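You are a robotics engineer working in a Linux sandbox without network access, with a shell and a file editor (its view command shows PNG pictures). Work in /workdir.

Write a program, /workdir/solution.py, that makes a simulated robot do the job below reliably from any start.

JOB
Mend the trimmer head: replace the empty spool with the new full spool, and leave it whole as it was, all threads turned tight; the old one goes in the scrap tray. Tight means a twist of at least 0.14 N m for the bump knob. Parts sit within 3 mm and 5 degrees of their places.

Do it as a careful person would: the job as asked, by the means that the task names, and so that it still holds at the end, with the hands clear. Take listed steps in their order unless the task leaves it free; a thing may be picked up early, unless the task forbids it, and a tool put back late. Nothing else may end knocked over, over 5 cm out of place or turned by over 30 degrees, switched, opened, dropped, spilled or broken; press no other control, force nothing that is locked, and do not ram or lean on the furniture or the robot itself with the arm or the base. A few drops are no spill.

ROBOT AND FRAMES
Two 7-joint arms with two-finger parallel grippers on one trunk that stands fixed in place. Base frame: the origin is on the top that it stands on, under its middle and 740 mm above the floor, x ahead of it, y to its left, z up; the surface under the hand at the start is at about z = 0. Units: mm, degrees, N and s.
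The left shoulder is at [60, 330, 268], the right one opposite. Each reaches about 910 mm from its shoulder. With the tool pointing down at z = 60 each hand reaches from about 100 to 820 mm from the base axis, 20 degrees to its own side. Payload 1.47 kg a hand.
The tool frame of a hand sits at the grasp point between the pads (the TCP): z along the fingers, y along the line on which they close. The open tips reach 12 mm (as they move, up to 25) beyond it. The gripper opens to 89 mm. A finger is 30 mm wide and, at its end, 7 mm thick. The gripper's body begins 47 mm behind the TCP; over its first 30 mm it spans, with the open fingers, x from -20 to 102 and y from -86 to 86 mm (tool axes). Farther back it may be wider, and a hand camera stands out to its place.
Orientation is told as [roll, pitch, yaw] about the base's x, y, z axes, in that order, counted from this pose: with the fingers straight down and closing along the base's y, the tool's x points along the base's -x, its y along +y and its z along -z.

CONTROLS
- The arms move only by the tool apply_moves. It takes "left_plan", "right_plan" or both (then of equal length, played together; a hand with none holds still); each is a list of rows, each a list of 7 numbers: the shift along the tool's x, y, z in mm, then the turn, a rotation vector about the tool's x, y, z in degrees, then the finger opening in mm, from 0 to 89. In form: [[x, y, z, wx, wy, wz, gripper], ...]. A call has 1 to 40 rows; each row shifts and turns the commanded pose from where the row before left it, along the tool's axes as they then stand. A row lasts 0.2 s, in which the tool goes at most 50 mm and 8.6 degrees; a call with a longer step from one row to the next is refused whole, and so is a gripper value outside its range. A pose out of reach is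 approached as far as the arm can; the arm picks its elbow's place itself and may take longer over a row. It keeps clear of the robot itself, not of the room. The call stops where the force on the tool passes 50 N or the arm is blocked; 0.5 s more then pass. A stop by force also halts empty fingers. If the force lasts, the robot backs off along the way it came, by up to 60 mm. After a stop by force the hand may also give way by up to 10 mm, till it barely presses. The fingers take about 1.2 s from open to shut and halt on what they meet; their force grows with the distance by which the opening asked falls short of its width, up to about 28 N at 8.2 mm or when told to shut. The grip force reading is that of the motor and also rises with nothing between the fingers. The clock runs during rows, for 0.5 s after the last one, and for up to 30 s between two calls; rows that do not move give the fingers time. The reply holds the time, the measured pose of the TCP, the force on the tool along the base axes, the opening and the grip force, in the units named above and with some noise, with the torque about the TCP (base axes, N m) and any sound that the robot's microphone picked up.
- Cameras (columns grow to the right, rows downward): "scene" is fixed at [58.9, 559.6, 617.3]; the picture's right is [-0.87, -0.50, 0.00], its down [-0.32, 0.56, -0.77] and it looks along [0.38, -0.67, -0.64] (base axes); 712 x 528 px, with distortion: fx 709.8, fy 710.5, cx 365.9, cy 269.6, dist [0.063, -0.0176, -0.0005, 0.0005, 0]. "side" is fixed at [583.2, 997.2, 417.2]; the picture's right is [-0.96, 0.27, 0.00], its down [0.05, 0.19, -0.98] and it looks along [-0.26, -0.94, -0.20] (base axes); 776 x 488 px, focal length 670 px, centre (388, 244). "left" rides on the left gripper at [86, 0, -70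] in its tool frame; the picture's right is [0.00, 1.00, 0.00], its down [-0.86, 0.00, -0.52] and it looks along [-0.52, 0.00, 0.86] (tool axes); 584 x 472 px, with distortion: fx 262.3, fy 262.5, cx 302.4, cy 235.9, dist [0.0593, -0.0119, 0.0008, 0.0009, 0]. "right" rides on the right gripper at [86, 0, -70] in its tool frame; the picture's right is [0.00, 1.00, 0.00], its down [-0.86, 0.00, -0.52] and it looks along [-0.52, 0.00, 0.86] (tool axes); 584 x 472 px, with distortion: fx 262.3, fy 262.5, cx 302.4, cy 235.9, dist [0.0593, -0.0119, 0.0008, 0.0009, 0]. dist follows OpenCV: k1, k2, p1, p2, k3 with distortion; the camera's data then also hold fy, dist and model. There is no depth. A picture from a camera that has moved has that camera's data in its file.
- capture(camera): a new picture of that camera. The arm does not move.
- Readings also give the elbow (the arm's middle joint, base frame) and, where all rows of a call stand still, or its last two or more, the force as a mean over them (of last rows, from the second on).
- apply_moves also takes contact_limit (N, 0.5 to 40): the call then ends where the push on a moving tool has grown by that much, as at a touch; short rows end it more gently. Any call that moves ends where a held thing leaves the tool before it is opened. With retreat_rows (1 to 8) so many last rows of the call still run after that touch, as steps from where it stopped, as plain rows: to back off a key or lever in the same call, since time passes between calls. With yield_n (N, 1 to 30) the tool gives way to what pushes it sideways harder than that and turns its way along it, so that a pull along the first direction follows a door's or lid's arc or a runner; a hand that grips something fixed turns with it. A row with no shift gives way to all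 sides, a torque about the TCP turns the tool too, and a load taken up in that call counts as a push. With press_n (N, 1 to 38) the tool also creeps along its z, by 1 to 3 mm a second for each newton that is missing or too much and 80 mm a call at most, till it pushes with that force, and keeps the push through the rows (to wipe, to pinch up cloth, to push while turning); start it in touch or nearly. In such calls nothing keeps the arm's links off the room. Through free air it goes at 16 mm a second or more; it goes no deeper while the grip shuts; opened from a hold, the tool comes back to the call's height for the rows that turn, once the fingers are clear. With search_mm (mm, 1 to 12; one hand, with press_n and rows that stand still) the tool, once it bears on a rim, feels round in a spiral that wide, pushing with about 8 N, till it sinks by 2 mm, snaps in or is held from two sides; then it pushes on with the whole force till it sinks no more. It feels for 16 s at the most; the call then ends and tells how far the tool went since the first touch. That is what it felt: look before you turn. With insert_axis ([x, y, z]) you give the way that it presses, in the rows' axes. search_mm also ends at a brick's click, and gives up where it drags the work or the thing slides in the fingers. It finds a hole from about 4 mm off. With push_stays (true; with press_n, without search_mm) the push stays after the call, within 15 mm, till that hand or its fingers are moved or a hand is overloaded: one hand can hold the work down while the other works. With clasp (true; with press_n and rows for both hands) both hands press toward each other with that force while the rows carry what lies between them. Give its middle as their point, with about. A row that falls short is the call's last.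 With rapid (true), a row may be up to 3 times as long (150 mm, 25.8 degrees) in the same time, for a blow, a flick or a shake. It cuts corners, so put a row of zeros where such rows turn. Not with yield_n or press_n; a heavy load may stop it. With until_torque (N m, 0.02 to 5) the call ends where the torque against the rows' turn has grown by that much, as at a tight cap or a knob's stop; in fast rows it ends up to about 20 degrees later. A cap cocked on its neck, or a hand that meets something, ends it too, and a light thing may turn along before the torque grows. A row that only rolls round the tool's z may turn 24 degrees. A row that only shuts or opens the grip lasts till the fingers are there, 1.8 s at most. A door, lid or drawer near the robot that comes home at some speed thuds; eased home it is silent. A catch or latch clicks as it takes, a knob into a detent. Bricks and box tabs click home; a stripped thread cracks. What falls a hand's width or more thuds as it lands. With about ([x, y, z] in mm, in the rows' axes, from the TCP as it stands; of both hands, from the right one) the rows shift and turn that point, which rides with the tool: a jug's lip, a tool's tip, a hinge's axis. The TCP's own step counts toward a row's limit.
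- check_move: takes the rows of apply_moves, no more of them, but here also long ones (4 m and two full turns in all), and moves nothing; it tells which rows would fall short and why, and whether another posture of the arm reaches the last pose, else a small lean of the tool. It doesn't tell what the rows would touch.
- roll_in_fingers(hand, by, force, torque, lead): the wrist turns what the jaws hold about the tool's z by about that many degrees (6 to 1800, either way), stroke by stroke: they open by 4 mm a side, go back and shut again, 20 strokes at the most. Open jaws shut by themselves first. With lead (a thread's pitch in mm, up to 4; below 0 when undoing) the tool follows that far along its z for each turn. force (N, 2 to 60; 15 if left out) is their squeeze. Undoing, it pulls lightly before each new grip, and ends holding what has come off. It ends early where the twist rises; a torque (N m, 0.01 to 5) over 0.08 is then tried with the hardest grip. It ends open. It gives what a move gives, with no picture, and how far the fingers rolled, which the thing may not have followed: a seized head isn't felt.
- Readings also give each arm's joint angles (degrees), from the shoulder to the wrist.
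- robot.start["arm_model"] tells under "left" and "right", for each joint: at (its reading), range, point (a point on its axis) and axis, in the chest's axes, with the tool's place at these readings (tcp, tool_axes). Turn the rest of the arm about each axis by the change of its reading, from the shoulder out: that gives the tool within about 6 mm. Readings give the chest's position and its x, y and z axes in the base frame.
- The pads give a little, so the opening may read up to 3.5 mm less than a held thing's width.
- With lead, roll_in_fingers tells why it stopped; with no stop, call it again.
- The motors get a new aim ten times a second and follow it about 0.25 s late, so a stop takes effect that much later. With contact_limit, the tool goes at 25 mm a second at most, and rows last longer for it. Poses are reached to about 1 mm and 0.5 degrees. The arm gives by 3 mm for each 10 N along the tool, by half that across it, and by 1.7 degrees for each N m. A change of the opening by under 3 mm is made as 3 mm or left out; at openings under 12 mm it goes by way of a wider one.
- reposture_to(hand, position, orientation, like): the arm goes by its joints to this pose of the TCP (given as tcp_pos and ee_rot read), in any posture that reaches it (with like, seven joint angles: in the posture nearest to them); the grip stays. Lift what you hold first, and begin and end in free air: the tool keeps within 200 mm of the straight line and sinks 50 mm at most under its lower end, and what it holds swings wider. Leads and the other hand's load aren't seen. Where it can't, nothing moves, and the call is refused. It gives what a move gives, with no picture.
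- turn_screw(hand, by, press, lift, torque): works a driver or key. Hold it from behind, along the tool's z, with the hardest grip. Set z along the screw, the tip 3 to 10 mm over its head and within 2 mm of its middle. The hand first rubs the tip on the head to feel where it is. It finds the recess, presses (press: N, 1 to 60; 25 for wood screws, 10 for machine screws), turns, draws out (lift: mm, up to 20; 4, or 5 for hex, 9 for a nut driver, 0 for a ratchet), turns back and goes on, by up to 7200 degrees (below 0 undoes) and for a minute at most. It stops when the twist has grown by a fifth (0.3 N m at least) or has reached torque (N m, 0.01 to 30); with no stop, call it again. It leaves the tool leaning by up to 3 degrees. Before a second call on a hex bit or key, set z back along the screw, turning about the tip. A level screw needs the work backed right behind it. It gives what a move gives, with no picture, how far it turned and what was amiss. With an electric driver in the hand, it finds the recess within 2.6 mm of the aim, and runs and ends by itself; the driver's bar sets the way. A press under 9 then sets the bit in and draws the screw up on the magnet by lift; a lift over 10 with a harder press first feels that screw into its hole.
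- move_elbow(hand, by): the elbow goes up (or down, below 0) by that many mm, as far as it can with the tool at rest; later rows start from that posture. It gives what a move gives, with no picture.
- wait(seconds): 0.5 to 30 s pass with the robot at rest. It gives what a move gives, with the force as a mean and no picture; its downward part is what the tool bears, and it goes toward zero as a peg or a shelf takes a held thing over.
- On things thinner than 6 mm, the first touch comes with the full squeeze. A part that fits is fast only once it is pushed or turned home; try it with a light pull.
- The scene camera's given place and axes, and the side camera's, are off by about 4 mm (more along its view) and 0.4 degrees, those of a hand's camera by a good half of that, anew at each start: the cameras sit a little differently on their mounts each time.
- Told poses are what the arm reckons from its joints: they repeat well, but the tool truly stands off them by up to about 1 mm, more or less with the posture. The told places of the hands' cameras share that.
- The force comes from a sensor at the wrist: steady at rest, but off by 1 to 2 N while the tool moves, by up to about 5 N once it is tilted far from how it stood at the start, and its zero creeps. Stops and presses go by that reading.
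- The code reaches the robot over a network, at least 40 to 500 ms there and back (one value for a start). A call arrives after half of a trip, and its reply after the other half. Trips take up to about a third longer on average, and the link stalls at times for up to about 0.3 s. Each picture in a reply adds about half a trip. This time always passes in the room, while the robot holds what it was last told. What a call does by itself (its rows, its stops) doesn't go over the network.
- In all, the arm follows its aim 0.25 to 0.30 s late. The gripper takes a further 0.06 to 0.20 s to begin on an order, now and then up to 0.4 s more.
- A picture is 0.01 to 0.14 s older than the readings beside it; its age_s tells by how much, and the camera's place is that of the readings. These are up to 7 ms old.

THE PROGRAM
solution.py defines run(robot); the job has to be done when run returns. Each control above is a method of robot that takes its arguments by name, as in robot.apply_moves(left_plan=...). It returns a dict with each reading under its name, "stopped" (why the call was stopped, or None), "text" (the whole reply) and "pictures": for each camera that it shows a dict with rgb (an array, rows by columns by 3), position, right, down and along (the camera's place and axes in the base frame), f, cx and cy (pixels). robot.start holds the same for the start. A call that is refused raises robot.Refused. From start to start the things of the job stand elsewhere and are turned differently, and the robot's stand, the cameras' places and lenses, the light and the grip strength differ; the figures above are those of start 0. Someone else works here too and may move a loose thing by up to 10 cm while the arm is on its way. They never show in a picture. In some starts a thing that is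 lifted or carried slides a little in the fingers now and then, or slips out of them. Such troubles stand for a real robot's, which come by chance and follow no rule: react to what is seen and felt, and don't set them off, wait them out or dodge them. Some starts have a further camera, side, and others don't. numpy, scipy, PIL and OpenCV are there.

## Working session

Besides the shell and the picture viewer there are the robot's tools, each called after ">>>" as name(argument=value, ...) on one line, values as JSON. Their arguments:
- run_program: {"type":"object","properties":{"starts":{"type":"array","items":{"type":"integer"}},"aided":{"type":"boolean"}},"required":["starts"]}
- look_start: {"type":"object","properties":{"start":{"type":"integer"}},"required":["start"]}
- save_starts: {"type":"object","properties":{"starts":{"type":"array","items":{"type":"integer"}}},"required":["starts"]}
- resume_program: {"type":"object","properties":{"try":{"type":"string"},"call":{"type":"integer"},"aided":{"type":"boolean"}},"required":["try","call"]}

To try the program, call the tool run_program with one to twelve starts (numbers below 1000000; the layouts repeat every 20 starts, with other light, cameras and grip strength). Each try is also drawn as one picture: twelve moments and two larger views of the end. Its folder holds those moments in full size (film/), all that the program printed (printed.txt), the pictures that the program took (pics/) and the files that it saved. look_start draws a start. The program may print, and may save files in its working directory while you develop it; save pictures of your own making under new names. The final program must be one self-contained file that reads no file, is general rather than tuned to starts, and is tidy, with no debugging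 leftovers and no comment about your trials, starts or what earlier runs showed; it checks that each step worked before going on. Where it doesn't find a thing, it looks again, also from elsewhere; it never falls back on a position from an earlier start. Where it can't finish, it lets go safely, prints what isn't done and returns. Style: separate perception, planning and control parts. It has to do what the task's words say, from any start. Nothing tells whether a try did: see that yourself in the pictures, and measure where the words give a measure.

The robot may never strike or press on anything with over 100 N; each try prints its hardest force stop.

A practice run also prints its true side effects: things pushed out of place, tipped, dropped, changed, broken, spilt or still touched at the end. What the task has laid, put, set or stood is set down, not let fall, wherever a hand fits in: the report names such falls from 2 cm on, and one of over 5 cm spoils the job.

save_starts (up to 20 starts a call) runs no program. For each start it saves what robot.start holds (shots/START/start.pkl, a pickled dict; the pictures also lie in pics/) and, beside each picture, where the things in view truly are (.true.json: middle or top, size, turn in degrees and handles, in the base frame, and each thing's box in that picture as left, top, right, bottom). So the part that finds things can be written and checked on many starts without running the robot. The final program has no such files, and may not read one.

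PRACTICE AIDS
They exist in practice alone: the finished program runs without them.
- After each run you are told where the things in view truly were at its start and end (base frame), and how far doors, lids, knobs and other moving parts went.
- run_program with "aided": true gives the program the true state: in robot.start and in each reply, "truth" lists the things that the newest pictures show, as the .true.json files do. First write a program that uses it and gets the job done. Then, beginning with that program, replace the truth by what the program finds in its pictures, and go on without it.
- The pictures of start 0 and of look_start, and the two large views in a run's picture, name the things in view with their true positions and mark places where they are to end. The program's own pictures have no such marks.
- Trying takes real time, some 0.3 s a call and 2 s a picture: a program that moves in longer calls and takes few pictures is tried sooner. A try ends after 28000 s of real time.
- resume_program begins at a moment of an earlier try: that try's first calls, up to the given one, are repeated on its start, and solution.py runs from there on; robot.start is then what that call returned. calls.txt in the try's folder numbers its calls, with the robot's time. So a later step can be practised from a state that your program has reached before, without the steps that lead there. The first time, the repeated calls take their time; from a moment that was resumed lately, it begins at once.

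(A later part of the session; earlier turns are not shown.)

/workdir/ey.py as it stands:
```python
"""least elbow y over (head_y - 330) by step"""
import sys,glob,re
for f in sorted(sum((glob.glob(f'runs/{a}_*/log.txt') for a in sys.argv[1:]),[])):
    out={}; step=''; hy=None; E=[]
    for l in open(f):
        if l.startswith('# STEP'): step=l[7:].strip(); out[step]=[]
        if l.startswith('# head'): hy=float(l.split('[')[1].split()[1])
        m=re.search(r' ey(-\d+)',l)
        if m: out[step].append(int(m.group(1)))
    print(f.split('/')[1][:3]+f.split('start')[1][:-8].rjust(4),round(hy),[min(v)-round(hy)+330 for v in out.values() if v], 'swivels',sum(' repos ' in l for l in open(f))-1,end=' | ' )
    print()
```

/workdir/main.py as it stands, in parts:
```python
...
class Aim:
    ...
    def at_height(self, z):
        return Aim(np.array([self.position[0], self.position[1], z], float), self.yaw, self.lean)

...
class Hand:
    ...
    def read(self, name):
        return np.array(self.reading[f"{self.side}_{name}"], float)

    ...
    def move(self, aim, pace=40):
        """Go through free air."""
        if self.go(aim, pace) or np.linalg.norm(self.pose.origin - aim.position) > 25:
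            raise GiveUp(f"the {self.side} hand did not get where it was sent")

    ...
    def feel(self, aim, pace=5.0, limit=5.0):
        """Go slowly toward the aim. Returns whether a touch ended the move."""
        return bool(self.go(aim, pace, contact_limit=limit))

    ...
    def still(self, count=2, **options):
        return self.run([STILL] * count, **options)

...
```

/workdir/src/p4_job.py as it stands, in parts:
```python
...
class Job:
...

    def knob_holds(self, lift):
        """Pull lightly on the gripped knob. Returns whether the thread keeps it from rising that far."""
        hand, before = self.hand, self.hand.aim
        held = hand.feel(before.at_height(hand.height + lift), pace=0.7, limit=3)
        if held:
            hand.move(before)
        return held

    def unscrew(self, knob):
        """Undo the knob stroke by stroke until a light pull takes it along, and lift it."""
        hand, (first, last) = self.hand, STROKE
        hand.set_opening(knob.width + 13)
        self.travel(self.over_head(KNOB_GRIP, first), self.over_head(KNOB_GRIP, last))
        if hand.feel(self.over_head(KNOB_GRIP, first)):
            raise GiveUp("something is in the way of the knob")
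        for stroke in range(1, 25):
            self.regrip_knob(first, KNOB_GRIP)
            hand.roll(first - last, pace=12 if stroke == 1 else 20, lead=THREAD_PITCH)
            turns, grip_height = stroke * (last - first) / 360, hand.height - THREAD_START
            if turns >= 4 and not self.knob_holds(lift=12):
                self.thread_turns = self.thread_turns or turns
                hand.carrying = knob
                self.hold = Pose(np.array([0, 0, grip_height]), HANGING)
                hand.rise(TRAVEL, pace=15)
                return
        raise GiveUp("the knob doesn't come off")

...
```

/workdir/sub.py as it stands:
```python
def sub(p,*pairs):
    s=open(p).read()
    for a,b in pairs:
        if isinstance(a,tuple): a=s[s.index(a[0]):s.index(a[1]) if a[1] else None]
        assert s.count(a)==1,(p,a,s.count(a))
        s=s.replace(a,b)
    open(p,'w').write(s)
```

```bash
cd /workdir && head -22 runs/042_start309/printed.txt; grep -h -A1 "r18.*contact_limit': 3}" runs/039_*/log.txt | grep -c . ; python3 - <<'EOF'
import glob,re
# per logged try: pulls (rise, stopped) 
for f in sorted(glob.glob('runs/03[79]_*/log.txt')):
    L=open(f).read().splitlines()
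    p=[l.split()[2:] for l in L if l.startswith('# pull')]
    print(f[5:17],' '.join(('H' if a=='True' else 'f')+b for a,b in p))
EOF
```

```text
start    [305.4 -51.5 134.1] [ 3.000e-01 -1.000e-01 -1.101e+02] F [ 3.1 -1.8 -0.1] T [-0.02  0.08 -0.31]  165.4
pull True [305.5 -51.5 134.1] [   0.3   -0.2 -110. ] F [ 0.  -2.7  0.6] T [-0.04  0.06 -0.07] stopped in row 4 (right hand): 166.7
back     [305.4 -51.5 134.1] [ 3.0e-01 -1.0e-01 -1.1e+02] F [ 2.5 -2.9 -0.2] T [-0.05  0.09 -0.04]  167.5
regrip   [305.8 -49.8 123.6] [ 0.1 -0.4 70.1] F [ 3.4  0.  -0.3] T [-0.04  0.06  0.02]  173.8
rolled   [305.6 -50.4 123.4] [-1.0e-01  1.0e-01 -1.1e+02] F [ 2.1 -1.9 -0.3] T [-0.12  0.   -0.29]  176.7
yield    [305.8 -50.2 124.1] [-1.000e-01  2.000e-01 -1.099e+02] F [ 0.4  0.  -0.1] T [-0.07  0.04  0.01]  177.8
pull False [305.8 -50.7 128.4] [-1.0e-01  1.0e-01 -1.1e+02] F [ 0.4  0.2 -0.6] T [-0.05  0.05 -0.01]  179.8
back     [305.6 -50.5 124.2] [-1.0e-01  1.0e-01 -1.1e+02] F [ 0.3  0.2 -0.5] T [-0.05  0.06  0.  ]  180.6
regrip   [305.6 -50.5 123.9] [ 0.1  0.  70.3] F [0.6 0.4 0. ] T [-0.08  0.09  0.  ]  186.9
rolled   [305.4 -51.4 123.2] [-2.000e-01 -1.000e-01 -1.103e+02] F [ 0.3 -2.3 -0.1] T [-0.06  0.09 -0.27]  189.9
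yield4   [305.6 -51.  124.5] [-1.000e-01  0.000e+00 -1.097e+02] F [ 0.5  0.2 -0.1] T [-0.04  0.07 -0.01]  191.3
pull False [305.1 -51.2 128.1] [-1.000e-01 -1.000e-01 -1.098e+02] F [ 0.5  0.3 -0.5] T [-0.06  0.06 -0.01]  193.4
back     [305.5 -51.  124.1] [-1.000e-01 -1.000e-01 -1.098e+02] F [ 0.7  0.2 -0.8] T [-0.04  0.1   0.  ]  194.2
regrip   [305.4 -50.1 122.8] [ 0.  -0.2 70.3] F [ 0.2 -0.3 -0.2] T [-0.01  0.06 -0.01]  200.9
rolled   [306.4 -48.2 124.7] [   0.     0.5 -109.3] F [ 4.3  3.7 -0.9] T [ 0.   -0.01  0.01]  203.3
pull True [306.3 -48.7 125.4] [ 1.000e-01  4.000e-01 -1.095e+02] F [ 1.5  2.1 -0.5] T [-0.01  0.04  0.  ] stopped in row 4 (right hand): 204.7
back     [306.1 -48.7 125.3] [   0.2    0.4 -109.6] F [2.5 2.2 0.3] T [-0.01  0.05  0.  ]  205.6
regrip   [305.5 -50.3 123.3] [ 0.   0.2 70.3] F [ 0.3  0.3 -0.2] T [-0.06  0.04  0.  ]  211.8
rolled   [306.3 -48.6 124.9] [ 1.000e-01  3.000e-01 -1.095e+02] F [ 3.4  3.5 -0.7] T [-0.03 -0.03 -0.01]  214.2
yield    [306.5 -48.6 124.9] [   0.     0.  -109.4] F [ 1.5  2.3 -0.5] T [0.01 0.01 0.  ]  215.2
pull False [306.  -49.  128.1] [   0.    -0.2 -109.8] F [ 0.3  0.  -0.6] T [-0.01  0.04  0.  ]  217.2
back     [306.4 -48.3 125.3] [ 0.000e+00 -1.000e-01 -1.098e+02] F [ 1.3  1.4 -0.6] T [-0.02  0.03 -0.01]  218.1
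218
037_start200 H0.00 H-0.40 H-0.30 H-0.50 H-0.50 f12.70 H-0.20
037_start201 H-0.40 H-0.50 H-0.40 H-0.50 H-0.50 f12.90 H-0.40
037_start202 H-0.20 H0.00 H-0.30 H-0.20 H-0.40 f13.10 H-0.40
037_start203 H-0.40 H-0.20 H-0.40 H0.00 H-0.30 f13.30 H0.00
037_start204 H0.00 H0.00 H-0.40 H-0.40 H-0.50 f13.00 H0.10
037_start205 H-0.10 H-0.40 H-0.40 H-0.30 H-0.50 f12.70
037_start206 H0.00 H0.00 H-0.30 H-0.50 H-0.50 f12.50 H0.00
037_start207 H0.00 H-0.20 H-0.40 H-0.50 H-0.50 f13.20 H0.10
037_start208 H-0.30 H-0.40 H-0.30 H-0.50 H-0.40 f13.00 H-0.40
037_start209 H-0.50 H-0.20 H-0.40 H-0.50 H-0.50 f12.30 H-0.30
037_start210 H-0.50 H-0.70 H-0.50 H-0.50 H-0.50 H0.80 f12.50 H-0.20
037_start211 H0.00 H-0.10 H-0.40 H-0.30 H-0.50 f11.90 H0.10
039_start205 H-0.10 H-0.10 H0.00 H-0.50 H-0.40 f13.20 H0.10
039_start212 H0.00 H0.00 H-0.20 H0.00 H-0.30 f13.20 H0.00
039_start213 H-0.30 H0.00 H-0.20 H-0.70 H-0.70 f13.20 H-0.30
039_start214 H-0.20 H-0.30 H-0.40 H-0.50 H-0.40 f12.50 H-0.30
039_start215 H0.00 H-0.10 H-0.50 H-0.30 H-0.90 f12.50 H0.00
039_start216 H-0.40 H-0.30 H-0.40 H-0.40 H-0.40 f12.70 H0.00
039_start217 H-0.50 H0.00 H-0.70 H-0.70 H-0.10 f12.90 H-0.20
039_start218 H0.00 H0.00 H-0.30 H-0.40 H-0.40 f13.10 H-0.30
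039_start219 H-0.30 H0.00 H-0.50 H-0.40 H-0.70 f12.00 H-0.30
039_start222 H0.00 H0.00 H0.00 H0.00 H0.00 H1.50 f12.60 H0.00
039_start224 H0.00 H-0.10 H-0.30 H-0.50 H-0.40 f13.10 H-0.30
039_start225 H-0.30 H-0.40 H-0.30 H-0.20 H-0.40 f13.40 H0.00
```

```bash
cd /workdir && python3 - <<'EOF'
from sub import sub
sub('src/p4_job.py',
(('    def knob_holds','    def unscrew'),'''    def knob_holds(self, lift):
        """Pull lightly on the gripped knob as long as it comes. Returns whether it stops short of this lift."""
        hand = self.hand
        hand.still(3, yield_n=1)        # sheds the sideways load, whose changes would end the pull
        before, reached = hand.aim, -np.inf
        while hand.height > reached + 0.5:
            reached = hand.height
            if not hand.feel(before.at_height(before.position[2] + lift), pace=0.7, limit=3):
                return False
        hand.move(before)
        return True

'''))
EOF
python3 build.py debug.py
```

```text
(no output)
```

>>> run_program(starts=[329,330,322,349,313,316])

```text
start 329: the program ran to its end; ended at 489 s after 332 calls; force stops 0; side effects: none; picture: runs/043_start329/film.png
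truly, at the start (base frame, mm): full spool middle [166.0, 28.0, 26.0], turned 117.0 degrees; spool cover middle [308.0, -50.0, 81.0], turned -90.0 degrees; bump knob middle [308.0, -50.0, 108.0], turned -90.0 degrees; scrap top [368.0, -250.0, 4.0], turned -90.0 degrees; scrap tray middle [368.0, -250.0, 16.0], turned -90.0 degrees; trimmer head leaflet middle [566.0, -142.0, 133.0], turned -86.0 degrees; carburetor middle [322.0, 329.0, 32.0], turned -90.0 degrees; air filter pod middle [404.0, 335.0, 28.0], turned -90.0 degrees; cap nut middle [272.0, 321.0, 20.0], turned -90.0 degrees; plug cap middle [320.0, 377.0, 30.0], turned -90.0 degrees; cap nut middle [272.0, 357.0, 20.0], turned -90.0 degrees; reed block middle [404.0, 417.0, 28.0], turned -90.0 degrees; cap nut middle [272.0, 393.0, 20.0], turned -90.0 degrees; small spark plug middle [320.0, 421.0, 39.0], turned -90.0 degrees
truly, at the end (base frame, mm): full spool middle [309.0, -50.0, 70.0], turned 117.0 degrees; spool cover middle [308.0, -50.0, 81.0], turned -91.0 degrees; bump knob middle [308.0, -50.0, 108.0], turned 53.0 degrees; empty spool middle [371.0, -248.0, 30.0], turned -130.0 degrees; scrap top [368.0, -250.0, 4.0], turned -90.0 degrees; trimmer head leaflet middle [566.0, -142.0, 133.0], turned -86.0 degrees; scrap tray middle [368.0, -250.0, 16.0], turned -90.0 degrees; small spark plug middle [320.0, 421.0, 39.0], turned -90.0 degrees; reed block middle [404.0, 417.0, 28.0], turned -90.0 degrees; plug cap middle [320.0, 377.0, 30.0], turned -90.0 degrees; engine leaflet middle [616.0, 610.0, 133.0], turned -90.0 degrees; finned head middle [443.0, 535.0, 12.0], turned 0.0 degrees; air filter pod middle [404.0, 335.0, 28.0], turned -90.0 degrees
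The spool is changed and the knob is tight.

start 330: the program ran to its end; ended at 479 s after 317 calls; force stops 0; side effects: none; picture: runs/043_start330/film.png
truly, at the start (base frame, mm): full spool middle [272.0, 94.0, 26.0], turned 152.0 degrees; spool cover middle [308.0, -50.0, 81.0], turned -90.0 degrees; bump knob middle [308.0, -50.0, 108.0], turned -90.0 degrees; scrap top [368.0, -250.0, 4.0], turned -90.0 degrees; scrap tray middle [368.0, -250.0, 16.0], turned -90.0 degrees; trimmer head leaflet middle [603.0, -101.0, 133.0], turned -84.0 degrees; carburetor middle [322.0, 329.0, 32.0], turned -90.0 degrees; air filter pod middle [404.0, 335.0, 28.0], turned -90.0 degrees
truly, at the end (base frame, mm): full spool middle [309.0, -50.0, 70.0], turned 147.0 degrees; spool cover middle [308.0, -50.0, 81.0], turned -90.0 degrees; bump knob middle [308.0, -50.0, 108.0], turned 160.0 degrees; empty spool middle [371.0, -244.0, 30.0], turned -130.0 degrees; scrap top [368.0, -250.0, 4.0], turned -90.0 degrees; trimmer head leaflet middle [603.0, -101.0, 133.0], turned -84.0 degrees; scrap tray middle [368.0, -250.0, 16.0], turned -90.0 degrees; small spark plug middle [320.0, 421.0, 39.0], turned -90.0 degrees; reed block middle [404.0, 417.0, 28.0], turned -90.0 degrees; plug cap middle [320.0, 377.0, 30.0], turned -90.0 degrees; engine leaflet middle [616.0, 610.0, 133.0], turned -90.0 degrees; finned head middle [443.0, 535.0, 12.0], turned 0.0 degrees; air filter pod middle [404.0, 335.0, 28.0], turned -90.0 degrees
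The spool is changed and the knob is tight.

start 322: the program ran to its end; ended at 572 s after 336 calls; force stops 0; side effects: none; picture: runs/043_start322/film.png
truly, at the start (base frame, mm): full spool middle [169.0, 30.0, 26.0], turned 129.0 degrees; spool cover middle [208.0, -150.0, 81.0], turned -90.0 degrees; bump knob middle [208.0, -150.0, 108.0], turned -90.0 degrees; scrap top [268.0, -350.0, 4.0], turned -90.0 degrees; trimmer head leaflet middle [412.0, -28.0, 133.0], turned -85.0 degrees; scrap tray middle [268.0, -350.0, 16.0], turned -90.0 degrees; air filter pod middle [304.0, 235.0, 28.0], turned -90.0 degrees; carburetor middle [222.0, 229.0, 32.0], turned -90.0 degrees
truly, at the end (base frame, mm): full spool middle [208.0, -150.0, 70.0], turned 129.0 degrees; spool cover middle [208.0, -150.0, 81.0], turned -90.0 degrees; bump knob middle [208.0, -150.0, 108.0], turned -36.0 degrees; empty spool middle [284.0, -342.0, 30.0], turned -130.0 degrees; scrap top [268.0, -350.0, 4.0], turned -90.0 degrees; trimmer head leaflet middle [412.0, -28.0, 133.0], turned -85.0 degrees; scrap tray middle [268.0, -350.0, 16.0], turned -90.0 degrees; engine leaflet middle [517.0, 510.0, 133.0], turned -90.0 degrees
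The spool is changed and the knob is tight.

start 349: the program ran to its end; ended at 528 s after 330 calls; force stops 0; side effects: none; picture: runs/043_start349/film.png
truly, at the start (base frame, mm): full spool middle [166.0, 28.0, 26.0], turned 117.0 degrees; spool cover middle [308.0, -50.0, 81.0], turned -90.0 degrees; bump knob middle [308.0, -50.0, 108.0], turned -90.0 degrees; scrap top [368.0, -250.0, 4.0], turned -90.0 degrees; trimmer head leaflet middle [566.0, -142.0, 133.0], turned -86.0 degrees; scrap tray middle [368.0, -250.0, 16.0], turned -90.0 degrees; air filter pod middle [404.0, 335.0, 28.0], turned -90.0 degrees; carburetor middle [322.0, 329.0, 32.0], turned -90.0 degrees
truly, at the end (base frame, mm): full spool middle [309.0, -50.0, 70.0], turned 117.0 degrees; spool cover middle [308.0, -50.0, 81.0], turned -90.0 degrees; bump knob middle [308.0, -50.0, 108.0], turned 46.0 degrees; empty spool middle [368.0, -245.0, 30.0], turned -131.0 degrees; scrap top [368.0, -250.0, 4.0], turned -90.0 degrees; trimmer head leaflet middle [566.0, -142.0, 133.0], turned -86.0 degrees; scrap tray middle [368.0, -250.0, 16.0], turned -90.0 degrees; small spark plug middle [320.0, 421.0, 39.0], turned -90.0 degrees; reed block middle [404.0, 417.0, 28.0], turned -90.0 degrees; plug cap middle [320.0, 377.0, 30.0], turned -90.0 degrees; engine leaflet middle [617.0, 610.0, 133.0], turned -90.0 degrees; finned head middle [443.0, 535.0, 12.0], turned 0.0 degrees; air filter pod middle [404.0, 335.0, 28.0], turned -90.0 degrees
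The spool is changed and the knob is tight.

start 313: the program ran to its end; ended at 481 s after 320 calls; force stops 0; side effects: none; picture: runs/043_start313/film.png
truly, at the start (base frame, mm): full spool middle [273.0, 77.0, 26.0], turned 139.0 degrees; spool cover middle [308.0, -150.0, 81.0], turned -90.0 degrees; bump knob middle [308.0, -150.0, 108.0], turned -90.0 degrees; scrap top [368.0, -350.0, 4.0], turned -90.0 degrees; scrap tray middle [368.0, -350.0, 16.0], turned -90.0 degrees; trimmer head leaflet middle [603.0, -173.0, 133.0], turned -91.0 degrees
truly, at the end (base frame, mm): full spool middle [309.0, -150.0, 70.0], turned 140.0 degrees; spool cover middle [308.0, -150.0, 81.0], turned -91.0 degrees; bump knob middle [308.0, -150.0, 108.0], turned 99.0 degrees; empty spool middle [370.0, -347.0, 30.0], turned -133.0 degrees; scrap top [368.0, -350.0, 4.0], turned -90.0 degrees; trimmer head leaflet middle [603.0, -173.0, 133.0], turned -91.0 degrees; scrap tray middle [368.0, -350.0, 16.0], turned -90.0 degrees; engine leaflet middle [617.0, 510.0, 133.0], turned -90.0 degrees; cylinder barrel middle [443.0, 575.0, 27.0], turned -180.0 degrees; finned head middle [443.0, 435.0, 12.0], turned 0.0 degrees
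The spool is changed and the knob is tight.

start 316: the program ran to its end; ended at 514 s after 338 calls; force stops 0; side effects: none; picture: runs/043_start316/film.png
truly, at the start (base frame, mm): full spool middle [366.0, -6.0, 26.0], turned -95.0 degrees; spool cover middle [258.0, -50.0, 81.0], turned -90.0 degrees; bump knob middle [258.0, -50.0, 108.0], turned -90.0 degrees; scrap top [318.0, -250.0, 4.0], turned -90.0 degrees; trimmer head leaflet middle [547.0, 20.0, 133.0], turned -83.0 degrees; scrap tray middle [318.0, -250.0, 16.0], turned -90.0 degrees; air filter pod middle [354.0, 335.0, 28.0], turned -90.0 degrees; carburetor middle [272.0, 329.0, 32.0], turned -90.0 degrees; cap nut middle [222.0, 321.0, 20.0], turned -90.0 degrees
truly, at the end (base frame, mm): full spool middle [259.0, -49.0, 70.0], turned -170.0 degrees; spool cover middle [258.0, -50.0, 81.0], turned -90.0 degrees; bump knob middle [258.0, -50.0, 108.0], turned 11.0 degrees; empty spool middle [324.0, -242.0, 30.0], turned -130.0 degrees; scrap top [318.0, -250.0, 4.0], turned -90.0 degrees; trimmer head leaflet middle [547.0, 20.0, 133.0], turned -83.0 degrees; scrap tray middle [318.0, -250.0, 16.0], turned -90.0 degrees; engine leaflet middle [566.0, 610.0, 133.0], turned -90.0 degrees; reed block middle [354.0, 417.0, 28.0], turned -90.0 degrees; small spark plug middle [270.0, 421.0, 39.0], turned -90.0 degrees; finned head middle [393.0, 535.0, 12.0], turned 0.0 degrees; plug cap middle [270.0, 377.0, 30.0], turned -90.0 degrees
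The spool is changed and the knob is tight.
```

```bash
cd /workdir && cat > pulls.py <<'EOF'
import glob,re,sys
for f in sorted(glob.glob(f'runs/{sys.argv[1]}_*/log.txt')):
    L=open(f).read().splitlines()
    out=[]
    for i,l in enumerate(L):
        if "'yield_n'" in l:
            g=lambda s:[float(x) for x in re.search(r'\[([^\]]*)\] \[',s).group(1).split(',')]
            F=lambda s:re.search(r'F\[([^\]]*)\]',s).group(1).replace(' ','')
            z0=g(l)[2]; seq=[]
            for m in L[i+1:i+6]:
                if "'contact_limit': 3}" not in m: break
                seq.append(('H' if 'stopped' in m else 'f')+f'{g(m)[2]-z0:.1f}')
            out.append(f"dz{z0-g(L[i-1])[2]:+.1f}({F(l)}){'/'.join(seq)}")
    tz=[float(re.search(r'Tz(\S+)',l).group(1)) for l in L if 'Tz' in l]
    print(f[5:17],' '.join(out),'maxTz',max(tz),min(tz))
EOF
python3 pulls.py 043; python3 ey.py 043; python3 ev.py 043 | cut -c1-220 | head -30
```

```text
043_start313 dz-0.2(-0.1,0.0,1.2)H-0.3 dz-0.6(4.1,-0.3,0.2)H-0.3 dz-0.1(-1.0,-2.9,0.5)H-0.3 dz-0.8(-0.9,3.2,-0.1)H-0.5 dz-0.3(-5.0,-2.4,2.4)H-0.7 dz+0.0(0.2,0.2,0.3)f12.4 dz-0.2(0.2,-0.1,0.9)H-0.2 maxTz 0.55 -0.11
043_start316 dz-0.3(-3.5,1.8,-0.9)H-0.2 dz-0.5(-3.8,-1.6,0.4)H-0.5 dz-0.1(-2.2,-2.0,1.3)H-0.2 dz-0.3(-3.2,1.2,-0.8)H-0.5 dz-0.9(-2.2,0.7,-1.0)H-0.5 dz+0.0(0.2,0.0,0.1)f12.4 dz-0.3(2.2,0.9,0.4)H-0.4 maxTz 0.77 -0.1
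043_start322 dz+0.0(2.4,-1.0,-0.2)H0.0 dz-0.1(-3.4,-0.6,-0.9)H0.0 dz-0.2(6.8,0.5,-5.4)H-0.2 dz-0.3(-1.9,-0.5,-0.5)H-0.4 dz+0.0(0.0,0.5,-0.1)H0.0 dz+0.1(0.1,0.2,-0.4)f12.6 dz-0.4(0.3,1.4,-0.6)H-0.2 maxTz 0.66 -0.12
043_start329 dz-0.4(0.9,2.6,-2.2)H-0.2 dz-0.4(1.1,3.8,-3.3)H-0.2 dz-0.6(-1.9,-0.7,-0.6)H-0.4 dz-1.2(-1.7,-2.8,0.3)H-0.2 dz-0.2(4.3,-2.6,0.1)H-0.3 dz+0.0(0.2,-0.9,-0.1)f12.7 dz+0.0(0.4,-0.9,-0.1)H0.0 maxTz 0.52 -0.13
043_start330 dz-0.2(-0.5,1.5,0.5)H-0.1 dz-0.1(2.9,-0.1,0.3)H-0.3 dz-0.5(-0.3,-2.1,0.0)H-0.3 dz-1.1(-1.3,4.1,0.1)H-0.2 dz-0.4(1.0,4.5,-0.2)H-0.4 dz+0.1(0.1,0.6,0.0)f13.3 dz+0.0(0.7,-0.7,0.2)H0.0 maxTz 0.43 -0.04
043_start349 dz-0.3(1.2,-0.1,-0.2)H-0.2 dz-0.5(2.9,2.5,0.1)H-0.3 dz-0.2(-4.6,0.3,2.6)H-0.6 dz-0.8(-2.8,0.0,-0.1)H-0.4 dz-0.1(-3.0,0.4,0.2)H-0.3 dz+0.0(0.4,0.2,0.5)f12.6 dz+0.0(0.7,-0.3,1.2)H0.0 maxTz 0.83 -0.12
043_start313 211 slip in 
043_start316 215 slip in 
043_start322 221 slip in 
043_start329 213 slip in 
043_start330 205 slip in 
043_start349 213 slip in Traceback (most recent call last):
  File "/workdir/ey.py", line 9, in <module>
    if m: out[step].append(int(m.group(1)))
          ~~~^^^^^^
KeyError: ''
```

```bash
cd /workdir && grep -n "slip in" runs/043_start313/log.txt | cut -c1-420; grep -c "slip in" runs/039_*/log.txt | tr '\n' ' '; echo; python3 - <<'EOF'
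import glob,re
for f in sorted(glob.glob('runs/043_*/log.txt')):
    L=[l for l in open(f).read().splitlines()[12:] if ' ey' in l]
    print(f[5:17],min(int(re.search(r' ey(-?\d+)',l).group(1)) for l in L), max(max(abs(float(x)) for x in re.search(r'F\[([^\]]*)\]',l).group(1).split(',')) for l in L), set(re.findall(r"heard[^'\"]*",open(f).read())))
EOF
```

```text
runs/039_start205/log.txt:0 runs/039_start212/log.txt:0 runs/039_start213/log.txt:0 runs/039_start214/log.txt:0 runs/039_start215/log.txt:0 runs/039_start216/log.txt:0 runs/039_start217/log.txt:0 runs/039_start218/log.txt:0 runs/039_start219/log.txt:0 runs/039_start222/log.txt:0 runs/039_start224/log.txt:0 runs/039_start225/log.txt:0 
043_start313 -306 25.5 {'heard: pop', 'heard: snap'}
043_start316 -275 28.0 {'heard: pop', 'heard: snap'}
043_start322 -348 19.2 {'heard: pop', 'heard: snap'}
043_start329 -289 26.4 {'heard: pop', 'heard: snap'}
043_start330 -271 28.0 {'heard: pop', 'heard: snap'}
043_start349 -271 29.0 {'heard: pop', 'heard: snap'}
```

>>> run_program(starts=[412,414,415,417,418,419,400,401,403,404,406,408])

```text
start 412: the program ran to its end; ended at 541 s after 348 calls; force stops 0; side effects: none; picture: runs/044_start412/film.png
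truly, at the start (base frame, mm): full spool middle [86.0, 112.0, 26.0], turned 140.0 degrees; spool cover middle [258.0, -100.0, 81.0], turned -90.0 degrees; bump knob middle [258.0, -100.0, 108.0], turned -90.0 degrees; scrap top [318.0, -300.0, 4.0], turned -90.0 degrees; trimmer head leaflet middle [531.0, -178.0, 133.0], turned -87.0 degrees; scrap tray middle [318.0, -300.0, 16.0], turned -90.0 degrees
truly, at the end (base frame, mm): full spool middle [259.0, -100.0, 70.0], turned 63.0 degrees; spool cover middle [258.0, -100.0, 81.0], turned -94.0 degrees; bump knob middle [258.0, -100.0, 108.0], turned 84.0 degrees; empty spool middle [317.0, -292.0, 30.0], turned -132.0 degrees; scrap top [318.0, -300.0, 4.0], turned -90.0 degrees; trimmer head leaflet middle [531.0, -178.0, 133.0], turned -87.0 degrees; scrap tray middle [318.0, -300.0, 16.0], turned -90.0 degrees; engine leaflet middle [567.0, 560.0, 133.0], turned -90.0 degrees; reed block middle [354.0, 367.0, 28.0], turned -90.0 degrees; finned head middle [393.0, 485.0, 12.0], turned 0.0 degrees; small spark plug middle [270.0, 371.0, 39.0], turned -90.0 degrees
The spool is changed and the knob is tight.

start 414: the program ran to its end; ended at 605 s after 348 calls; force stops 0; side effects: none; picture: runs/044_start414/film.png
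truly, at the start (base frame, mm): full spool middle [174.0, 155.0, 26.0], turned 158.0 degrees; spool cover middle [258.0, -50.0, 81.0], turned -90.0 degrees; bump knob middle [258.0, -50.0, 108.0], turned -90.0 degrees; scrap top [318.0, -250.0, 4.0], turned -90.0 degrees; trimmer head leaflet middle [529.0, 6.0, 133.0], turned -92.0 degrees; air filter pod middle [354.0, 335.0, 28.0], turned -90.0 degrees; carburetor middle [272.0, 329.0, 32.0], turned -90.0 degrees; scrap tray middle [318.0, -250.0, 16.0], turned -90.0 degrees; cap nut middle [222.0, 321.0, 20.0], turned -90.0 degrees; plug cap middle [270.0, 377.0, 30.0], turned -90.0 degrees; cap nut middle [222.0, 357.0, 20.0], turned -90.0 degrees; reed block middle [354.0, 417.0, 28.0], turned -90.0 degrees; small spark plug middle [270.0, 421.0, 39.0], turned -90.0 degrees; cap nut middle [222.0, 393.0, 20.0], turned -90.0 degrees
truly, at the end (base frame, mm): full spool middle [258.0, -50.0, 70.0], turned 158.0 degrees; spool cover middle [258.0, -50.0, 81.0], turned -94.0 degrees; bump knob middle [258.0, -50.0, 108.0], turned -70.0 degrees; empty spool middle [318.0, -249.0, 30.0], turned -131.0 degrees; scrap top [318.0, -250.0, 4.0], turned -90.0 degrees; trimmer head leaflet middle [529.0, 6.0, 133.0], turned -92.0 degrees; scrap tray middle [318.0, -250.0, 16.0], turned -90.0 degrees; engine leaflet middle [566.0, 610.0, 133.0], turned -90.0 degrees; reed block middle [354.0, 417.0, 28.0], turned -90.0 degrees; small spark plug middle [270.0, 421.0, 39.0], turned -90.0 degrees; finned head middle [393.0, 535.0, 12.0], turned 0.0 degrees; plug cap middle [270.0, 377.0, 30.0], turned -90.0 degrees
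The spool is changed and the knob is tight.

start 415: the program ran to its end; ended at 605 s after 395 calls; force stops 0; side effects: none; picture: runs/044_start415/film.png
truly, at the start (base frame, mm): full spool middle [251.0, 90.0, 26.0], turned 24.0 degrees; spool cover middle [208.0, -100.0, 81.0], turned -90.0 degrees; bump knob middle [208.0, -100.0, 108.0], turned -90.0 degrees; scrap top [268.0, -300.0, 4.0], turned -90.0 degrees; trimmer head leaflet middle [494.0, -153.0, 133.0], turned -96.0 degrees; scrap tray middle [268.0, -300.0, 16.0], turned -90.0 degrees
truly, at the end (base frame, mm): full spool middle [208.0, -100.0, 70.0], turned 61.0 degrees; spool cover middle [208.0, -100.0, 81.0], turned -94.0 degrees; bump knob middle [208.0, -100.0, 108.0], turned 121.0 degrees; empty spool middle [284.0, -289.0, 30.0], turned -130.0 degrees; scrap top [268.0, -300.0, 4.0], turned -90.0 degrees; trimmer head leaflet middle [494.0, -153.0, 133.0], turned -96.0 degrees; scrap tray middle [268.0, -300.0, 16.0], turned -90.0 degrees; engine leaflet middle [517.0, 560.0, 133.0], turned -90.0 degrees; reed block middle [304.0, 367.0, 28.0], turned -90.0 degrees
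The spool is changed and the knob is tight.

start 417: the program ran to its end; ended at 523 s after 338 calls; force stops 0; side effects: none; picture: runs/044_start417/film.png
truly, at the start (base frame, mm): full spool middle [301.0, 81.0, 26.0], turned -113.0 degrees; spool cover middle [258.0, -50.0, 81.0], turned -90.0 degrees; bump knob middle [258.0, -50.0, 108.0], turned -90.0 degrees; scrap top [318.0, -250.0, 4.0], turned -90.0 degrees; trimmer head leaflet middle [509.0, 16.0, 133.0], turned -92.0 degrees; scrap tray middle [318.0, -250.0, 16.0], turned -90.0 degrees
truly, at the end (base frame, mm): full spool middle [259.0, -50.0, 70.0], turned -68.0 degrees; spool cover middle [258.0, -50.0, 81.0], turned -90.0 degrees; bump knob middle [258.0, -50.0, 108.0], turned 14.0 degrees; empty spool middle [320.0, -244.0, 30.0], turned -131.0 degrees; scrap top [318.0, -250.0, 4.0], turned -90.0 degrees; trimmer head leaflet middle [509.0, 16.0, 133.0], turned -92.0 degrees; scrap tray middle [318.0, -250.0, 16.0], turned -90.0 degrees; engine leaflet middle [567.0, 610.0, 133.0], turned -90.0 degrees; reed block middle [354.0, 417.0, 28.0], turned -90.0 degrees; small spark plug middle [270.0, 421.0, 39.0], turned -90.0 degrees; finned head middle [393.0, 535.0, 12.0], turned 0.0 degrees; plug cap middle [270.0, 377.0, 30.0], turned -90.0 degrees
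The spool is changed and the knob is tight.

start 418: the program ran to its end; ended at 488 s after 332 calls; force stops 0; side effects: none; picture: runs/044_start418/film.png
truly, at the start (base frame, mm): full spool middle [234.0, 145.0, 26.0], turned 69.0 degrees; spool cover middle [258.0, -50.0, 81.0], turned -90.0 degrees; bump knob middle [258.0, -50.0, 108.0], turned -90.0 degrees; scrap top [318.0, -250.0, 4.0], turned -90.0 degrees; scrap tray middle [318.0, -250.0, 16.0], turned -90.0 degrees; trimmer head leaflet middle [528.0, 69.0, 133.0], turned -81.0 degrees; air filter pod middle [354.0, 335.0, 28.0], turned -90.0 degrees; carburetor middle [272.0, 329.0, 32.0], turned -90.0 degrees
truly, at the end (base frame, mm): full spool middle [258.0, -50.0, 70.0], turned 69.0 degrees; spool cover middle [258.0, -50.0, 81.0], turned -90.0 degrees; bump knob middle [258.0, -50.0, 108.0], turned 99.0 degrees; empty spool middle [318.0, -252.0, 30.0], turned -130.0 degrees; scrap top [318.0, -250.0, 4.0], turned -90.0 degrees; trimmer head leaflet middle [528.0, 69.0, 133.0], turned -81.0 degrees; scrap tray middle [318.0, -250.0, 16.0], turned -90.0 degrees; engine leaflet middle [567.0, 610.0, 133.0], turned -90.0 degrees; reed block middle [354.0, 417.0, 28.0], turned -90.0 degrees; small spark plug middle [270.0, 421.0, 39.0], turned -90.0 degrees; finned head middle [393.0, 535.0, 12.0], turned 0.0 degrees; plug cap middle [270.0, 377.0, 30.0], turned -90.0 degrees
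The spool is changed and the knob is tight.

start 419: the program ran to its end; ended at 562 s after 345 calls; force stops 0; side effects: none; picture: runs/044_start419/film.png
truly, at the start (base frame, mm): full spool middle [170.0, 58.0, 26.0], turned -122.0 degrees; spool cover middle [308.0, -50.0, 81.0], turned -90.0 degrees; bump knob middle [308.0, -50.0, 108.0], turned -90.0 degrees; scrap top [368.0, -250.0, 4.0], turned -90.0 degrees; scrap tray middle [368.0, -250.0, 16.0], turned -90.0 degrees; trimmer head leaflet middle [599.0, -29.0, 133.0], turned -85.0 degrees
truly, at the end (base frame, mm): full spool middle [309.0, -50.0, 70.0], turned 177.0 degrees; spool cover middle [308.0, -50.0, 81.0], turned -90.0 degrees; bump knob middle [308.0, -50.0, 108.0], turned 84.0 degrees; empty spool middle [367.0, -242.0, 30.0], turned -130.0 degrees; scrap top [368.0, -250.0, 4.0], turned -90.0 degrees; trimmer head leaflet middle [599.0, -29.0, 133.0], turned -85.0 degrees; scrap tray middle [368.0, -250.0, 16.0], turned -90.0 degrees; small spark plug middle [320.0, 421.0, 39.0], turned -90.0 degrees; reed block middle [404.0, 417.0, 28.0], turned -90.0 degrees; plug cap middle [320.0, 377.0, 30.0], turned -90.0 degrees; engine leaflet middle [616.0, 610.0, 133.0], turned -90.0 degrees; finned head middle [443.0, 535.0, 12.0], turned 0.0 degrees; air filter pod middle [404.0, 335.0, 28.0], turned -90.0 degrees
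The spool is changed and the knob is tight.

start 400: the program ran to its end; ended at 496 s after 328 calls; force stops 0; side effects: none; picture: runs/044_start400/film.png
truly, at the start (base frame, mm): full spool middle [361.0, 102.0, 26.0], turned -158.0 degrees; spool cover middle [308.0, -100.0, 81.0], turned -90.0 degrees; bump knob middle [308.0, -100.0, 108.0], turned -90.0 degrees; scrap top [368.0, -300.0, 4.0], turned -90.0 degrees; trimmer head leaflet middle [604.0, -84.0, 133.0], turned -88.0 degrees; scrap tray middle [368.0, -300.0, 16.0], turned -90.0 degrees
truly, at the end (base frame, mm): full spool middle [309.0, -100.0, 70.0], turned -158.0 degrees; spool cover middle [308.0, -100.0, 81.0], turned -91.0 degrees; bump knob middle [308.0, -100.0, 108.0], turned 65.0 degrees; empty spool middle [371.0, -296.0, 30.0], turned -130.0 degrees; scrap top [368.0, -300.0, 4.0], turned -90.0 degrees; trimmer head leaflet middle [604.0, -84.0, 133.0], turned -88.0 degrees; scrap tray middle [368.0, -300.0, 16.0], turned -90.0 degrees; engine leaflet middle [617.0, 560.0, 133.0], turned -90.0 degrees; small spark plug middle [320.0, 371.0, 39.0], turned -90.0 degrees; reed block middle [404.0, 367.0, 28.0], turned -90.0 degrees; finned head middle [443.0, 485.0, 12.0], turned 0.0 degrees
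The spool is changed and the knob is tight.

start 401: the program ran to its end; ended at 512 s after 330 calls; force stops 0; side effects: none; picture: runs/044_start401/film.png
truly, at the start (base frame, mm): full spool middle [210.0, 136.0, 26.0], turned -15.0 degrees; spool cover middle [258.0, -50.0, 81.0], turned -90.0 degrees; bump knob middle [258.0, -50.0, 108.0], turned -90.0 degrees; scrap top [318.0, -250.0, 4.0], turned -90.0 degrees; trimmer head leaflet middle [538.0, -92.0, 133.0], turned -81.0 degrees; scrap tray middle [318.0, -250.0, 16.0], turned -90.0 degrees
truly, at the end (base frame, mm): full spool middle [258.0, -50.0, 70.0], turned -15.0 degrees; spool cover middle [258.0, -50.0, 81.0], turned -90.0 degrees; bump knob middle [258.0, -50.0, 108.0], turned 85.0 degrees; empty spool middle [318.0, -241.0, 30.0], turned -130.0 degrees; scrap top [318.0, -250.0, 4.0], turned -90.0 degrees; trimmer head leaflet middle [538.0, -92.0, 133.0], turned -81.0 degrees; scrap tray middle [318.0, -250.0, 16.0], turned -90.0 degrees; engine leaflet middle [567.0, 610.0, 133.0], turned -90.0 degrees; reed block middle [354.0, 417.0, 28.0], turned -90.0 degrees; small spark plug middle [270.0, 421.0, 39.0], turned -90.0 degrees; finned head middle [393.0, 535.0, 12.0], turned 0.0 degrees; plug cap middle [270.0, 377.0, 30.0], turned -90.0 degrees
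The spool is changed and the knob is tight.

start 403: the program ran to its end; ended at 514 s after 348 calls; force stops 0; side effects: none; picture: runs/044_start403/film.png
truly, at the start (base frame, mm): full spool middle [179.0, 184.0, 26.0], turned 63.0 degrees; spool cover middle [258.0, -50.0, 81.0], turned -90.0 degrees; bump knob middle [258.0, -50.0, 108.0], turned -90.0 degrees; scrap top [318.0, -250.0, 4.0], turned -90.0 degrees; trimmer head leaflet middle [516.0, -128.0, 133.0], turned -88.0 degrees; scrap tray middle [318.0, -250.0, 16.0], turned -90.0 degrees; air filter pod middle [354.0, 335.0, 28.0], turned -90.0 degrees; carburetor middle [272.0, 329.0, 32.0], turned -90.0 degrees; cap nut middle [222.0, 321.0, 20.0], turned -90.0 degrees; plug cap middle [270.0, 377.0, 30.0], turned -90.0 degrees; cap nut middle [222.0, 357.0, 20.0], turned -90.0 degrees; reed block middle [354.0, 417.0, 28.0], turned -90.0 degrees
truly, at the end (base frame, mm): full spool middle [258.0, -49.0, 70.0], turned 62.0 degrees; spool cover middle [258.0, -50.0, 81.0], turned -90.0 degrees; bump knob middle [258.0, -50.0, 108.0], turned 147.0 degrees; empty spool middle [320.0, -243.0, 30.0], turned -130.0 degrees; scrap top [318.0, -250.0, 4.0], turned -90.0 degrees; trimmer head leaflet middle [516.0, -128.0, 133.0], turned -88.0 degrees; scrap tray middle [318.0, -250.0, 16.0], turned -90.0 degrees; engine leaflet middle [567.0, 610.0, 133.0], turned -90.0 degrees; reed block middle [354.0, 417.0, 28.0], turned -90.0 degrees; small spark plug middle [270.0, 421.0, 39.0], turned -90.0 degrees; finned head middle [393.0, 535.0, 12.0], turned 0.0 degrees; plug cap middle [270.0, 377.0, 30.0], turned -90.0 degrees
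The spool is changed and the knob is tight.

start 404: the program ran to its end; ended at 599 s after 358 calls; force stops 0; side effects: none; picture: runs/044_start404/film.png
truly, at the start (base frame, mm): full spool middle [294.0, 171.0, 26.0], turned 153.0 degrees; spool cover middle [208.0, -50.0, 81.0], turned -90.0 degrees; bump knob middle [208.0, -50.0, 108.0], turned -90.0 degrees; scrap top [268.0, -250.0, 4.0], turned -90.0 degrees; trimmer head leaflet middle [482.0, -124.0, 133.0], turned -87.0 degrees; scrap tray middle [268.0, -250.0, 16.0], turned -90.0 degrees; air filter pod middle [304.0, 335.0, 28.0], turned -90.0 degrees; carburetor middle [222.0, 329.0, 32.0], turned -90.0 degrees; cap nut middle [172.0, 321.0, 20.0], turned -90.0 degrees
truly, at the end (base frame, mm): full spool middle [209.0, -50.0, 70.0], turned 153.0 degrees; spool cover middle [208.0, -50.0, 81.0], turned -90.0 degrees; bump knob middle [208.0, -50.0, 108.0], turned 6.0 degrees; empty spool middle [277.0, -240.0, 30.0], turned -131.0 degrees; scrap top [268.0, -250.0, 4.0], turned -90.0 degrees; trimmer head leaflet middle [482.0, -124.0, 133.0], turned -87.0 degrees; scrap tray middle [268.0, -250.0, 16.0], turned -90.0 degrees; engine leaflet middle [516.0, 610.0, 133.0], turned -90.0 degrees; reed block middle [304.0, 417.0, 28.0], turned -90.0 degrees; finned head middle [343.0, 535.0, 12.0], turned 0.0 degrees
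The spool is changed and the knob is tight.

start 406: the program ran to its end; ended at 545 s after 373 calls; force stops 0; side effects: none; picture: runs/044_start406/film.png
truly, at the start (base frame, mm): full spool middle [182.0, 94.0, 26.0], turned -142.0 degrees; spool cover middle [258.0, -50.0, 81.0], turned -90.0 degrees; bump knob middle [258.0, -50.0, 108.0], turned -90.0 degrees; scrap top [318.0, -250.0, 4.0], turned -90.0 degrees; trimmer head leaflet middle [540.0, -156.0, 133.0], turned -94.0 degrees; scrap tray middle [318.0, -250.0, 16.0], turned -90.0 degrees; air filter pod middle [354.0, 335.0, 28.0], turned -90.0 degrees; carburetor middle [272.0, 329.0, 32.0], turned -90.0 degrees; cap nut middle [222.0, 321.0, 20.0], turned -90.0 degrees; plug cap middle [270.0, 377.0, 30.0], turned -90.0 degrees
truly, at the end (base frame, mm): full spool middle [258.0, -50.0, 70.0], turned -143.0 degrees; spool cover middle [258.0, -50.0, 81.0], turned -84.0 degrees; bump knob middle [258.0, -50.0, 108.0], turned -18.0 degrees; empty spool middle [319.0, -243.0, 30.0], turned -135.0 degrees; scrap top [318.0, -250.0, 4.0], turned -90.0 degrees; scrap tray middle [318.0, -250.0, 16.0], turned -90.0 degrees; trimmer head leaflet middle [540.0, -156.0, 133.0], turned -94.0 degrees; engine leaflet middle [566.0, 610.0, 133.0], turned -90.0 degrees; reed block middle [354.0, 417.0, 28.0], turned -90.0 degrees; small spark plug middle [270.0, 421.0, 39.0], turned -90.0 degrees; finned head middle [393.0, 535.0, 12.0], turned 0.0 degrees
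The spool is changed and the knob is tight.

start 408: the program ran to its end; ended at 490 s after 331 calls; force stops 0; side effects: none; picture: runs/044_start408/film.png
truly, at the start (base frame, mm): full spool middle [293.0, 113.0, 26.0], turned -43.0 degrees; spool cover middle [258.0, -50.0, 81.0], turned -90.0 degrees; bump knob middle [258.0, -50.0, 108.0], turned -90.0 degrees; scrap top [318.0, -250.0, 4.0], turned -90.0 degrees; trimmer head leaflet middle [536.0, -160.0, 133.0], turned -84.0 degrees; scrap tray middle [318.0, -250.0, 16.0], turned -90.0 degrees; air filter pod middle [354.0, 335.0, 28.0], turned -90.0 degrees; carburetor middle [272.0, 329.0, 32.0], turned -90.0 degrees; cap nut middle [222.0, 321.0, 20.0], turned -90.0 degrees; plug cap middle [270.0, 377.0, 30.0], turned -90.0 degrees; cap nut middle [222.0, 357.0, 20.0], turned -90.0 degrees
truly, at the end (base frame, mm): full spool middle [258.0, -49.0, 70.0], turned -43.0 degrees; spool cover middle [258.0, -50.0, 81.0], turned -90.0 degrees; bump knob middle [258.0, -50.0, 108.0], turned 144.0 degrees; empty spool middle [318.0, -247.0, 30.0], turned -131.0 degrees; scrap top [318.0, -250.0, 4.0], turned -90.0 degrees; trimmer head leaflet middle [536.0, -160.0, 133.0], turned -84.0 degrees; scrap tray middle [318.0, -250.0, 16.0], turned -90.0 degrees; engine leaflet middle [566.0, 610.0, 133.0], turned -90.0 degrees; reed block middle [354.0, 417.0, 28.0], turned -90.0 degrees; small spark plug middle [270.0, 421.0, 39.0], turned -90.0 degrees; finned head middle [393.0, 535.0, 12.0], turned 0.0 degrees; plug cap middle [270.0, 377.0, 30.0], turned -90.0 degrees
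The spool is changed and the knob is tight.
```

```bash
cd /workdir && python3 pulls.py 044 | sed 's/dz[^)]*)//g'; python3 - <<'EOF'
import glob,re
for f in sorted(glob.glob('runs/044_*/log.txt')):
    T=open(f).read(); L=[l for l in T.splitlines()[12:] if ' ey' in l]
    ev=[(l.split()[0],re.findall(r"heard: [^'\"]*|left the tool|search_mm",l)) for l in L if re.search('heard|left the tool|search_mm',l)]
    print(f[5:17],min(int(re.search(r' ey(-?\d+)',l).group(1)) for l in L), T.count('captu'), [(a,'+'.join(b).replace('heard: ','')) for a,b in ev])
EOF
ls runs/044_start406/pics | grep right.png | tr '\n' ' '
```

```text
044_start400 H0.0 H-0.3 H-0.4 H-0.5 H-0.3 f12.6 H0.0 maxTz 0.46 -0.07
044_start401 H0.0 H-0.1 H0.0 H-0.5 H-0.4 f12.7 H0.0 maxTz 0.62 -0.1
044_start403 H-0.1 H-0.1 H-0.3 H-0.2 H-0.4 f12.8 H0.0 maxTz 0.38 -0.15
044_start404 H-0.3 H-0.3 H-0.2 H-0.2 H-0.3 f12.8 H0.0 maxTz 0.32 -0.07
044_start406 H0.0 H-0.1 H-0.1 H-0.4 H-0.4 f12.8 H0.0 maxTz 0.5 -0.18
044_start408 H-0.1 H-0.1 H-0.5 H-0.2 H-0.2 f13.0 H-0.3 maxTz 0.6 -0.27
044_start412 H-0.2 H-0.3 H-0.2 H-0.3 H-0.3 f13.3 H0.0 maxTz 0.77 -0.14
044_start414 H-0.1 H-0.4 H-0.1 H-0.3 H-0.4 f12.6 H-0.1 maxTz 1.01 -0.19
044_start415 H0.0 H-0.1 H-0.3 H-0.2 H0.0 f12.3 H0.0 maxTz 0.57 -0.15
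044_start417 H-0.2 H-0.3 H-0.1 H-0.5 H-0.3 f12.6 H0.0 maxTz 0.57 -0.13
044_start418 H0.0 H-0.1 H-0.4 H-0.5 H-0.5 f12.9 H0.0 maxTz 0.57 -0.17
044_start419 H-0.2 H-0.2 H-0.3 H-0.8 H-0.1 f13.1 H0.0 maxTz 0.38 -0.12
044_start400 -285 23 [('125', 'pop'), ('211', 'snap'), ('212', 'left the tool')]
044_start401 -271 23 [('128', 'pop'), ('214', 'snap'), ('215', 'left the tool')]
044_start403 -275 25 [('127', 'pop'), ('217', 'snap'), ('218', 'left the tool')]
044_start404 -320 25 [('134', 'pop'), ('230', 'snap'), ('231', 'left the tool')]
044_start406 -282 29 [('133', 'pop'), ('154', 'left the tool'), ('251', 'snap'), ('252', 'left the tool')]
044_start408 -279 23 [('125', 'pop'), ('215', 'snap')]
044_start412 -314 27 [('126', 'pop'), ('150', 'left the tool'), ('234', 'snap'), ('235', 'left the tool')]
044_start414 -281 25 [('130', 'pop'), ('217', 'snap'), ('218', 'left the tool')]
044_start415 -345 33 [('128', 'pop'), ('182', 'left the tool'), ('208', 'left the tool'), ('284', 'snap'), ('285', 'left the tool')]
044_start417 -278 23 [('130', 'pop'), ('218', 'snap'), ('219', 'left the tool'), ('220', 'left the tool')]
044_start418 -287 23 [('127', 'pop'), ('219', 'snap'), ('220', 'left the tool')]
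044_start419 -261 25 [('132', 'pop'), ('227', 'snap'), ('228', 'left the tool')]
000_right.png 010_right.png 014_right.png 019_right.png 022_right.png 026_right.png 138_right.png 147_right.png 167_right.png 175_right.png 190_right.png 195_right.png 198_right.png 202_right.png 214_right.png 220_right.png 226_right.png 232_right.png 243_right.png 252_right.png 257_right.png 262_right.png 266_right.png 270_right.png 281_right.png 297_right.png 303_right.png 309_right.png 319_right.png 416_right.png 
```

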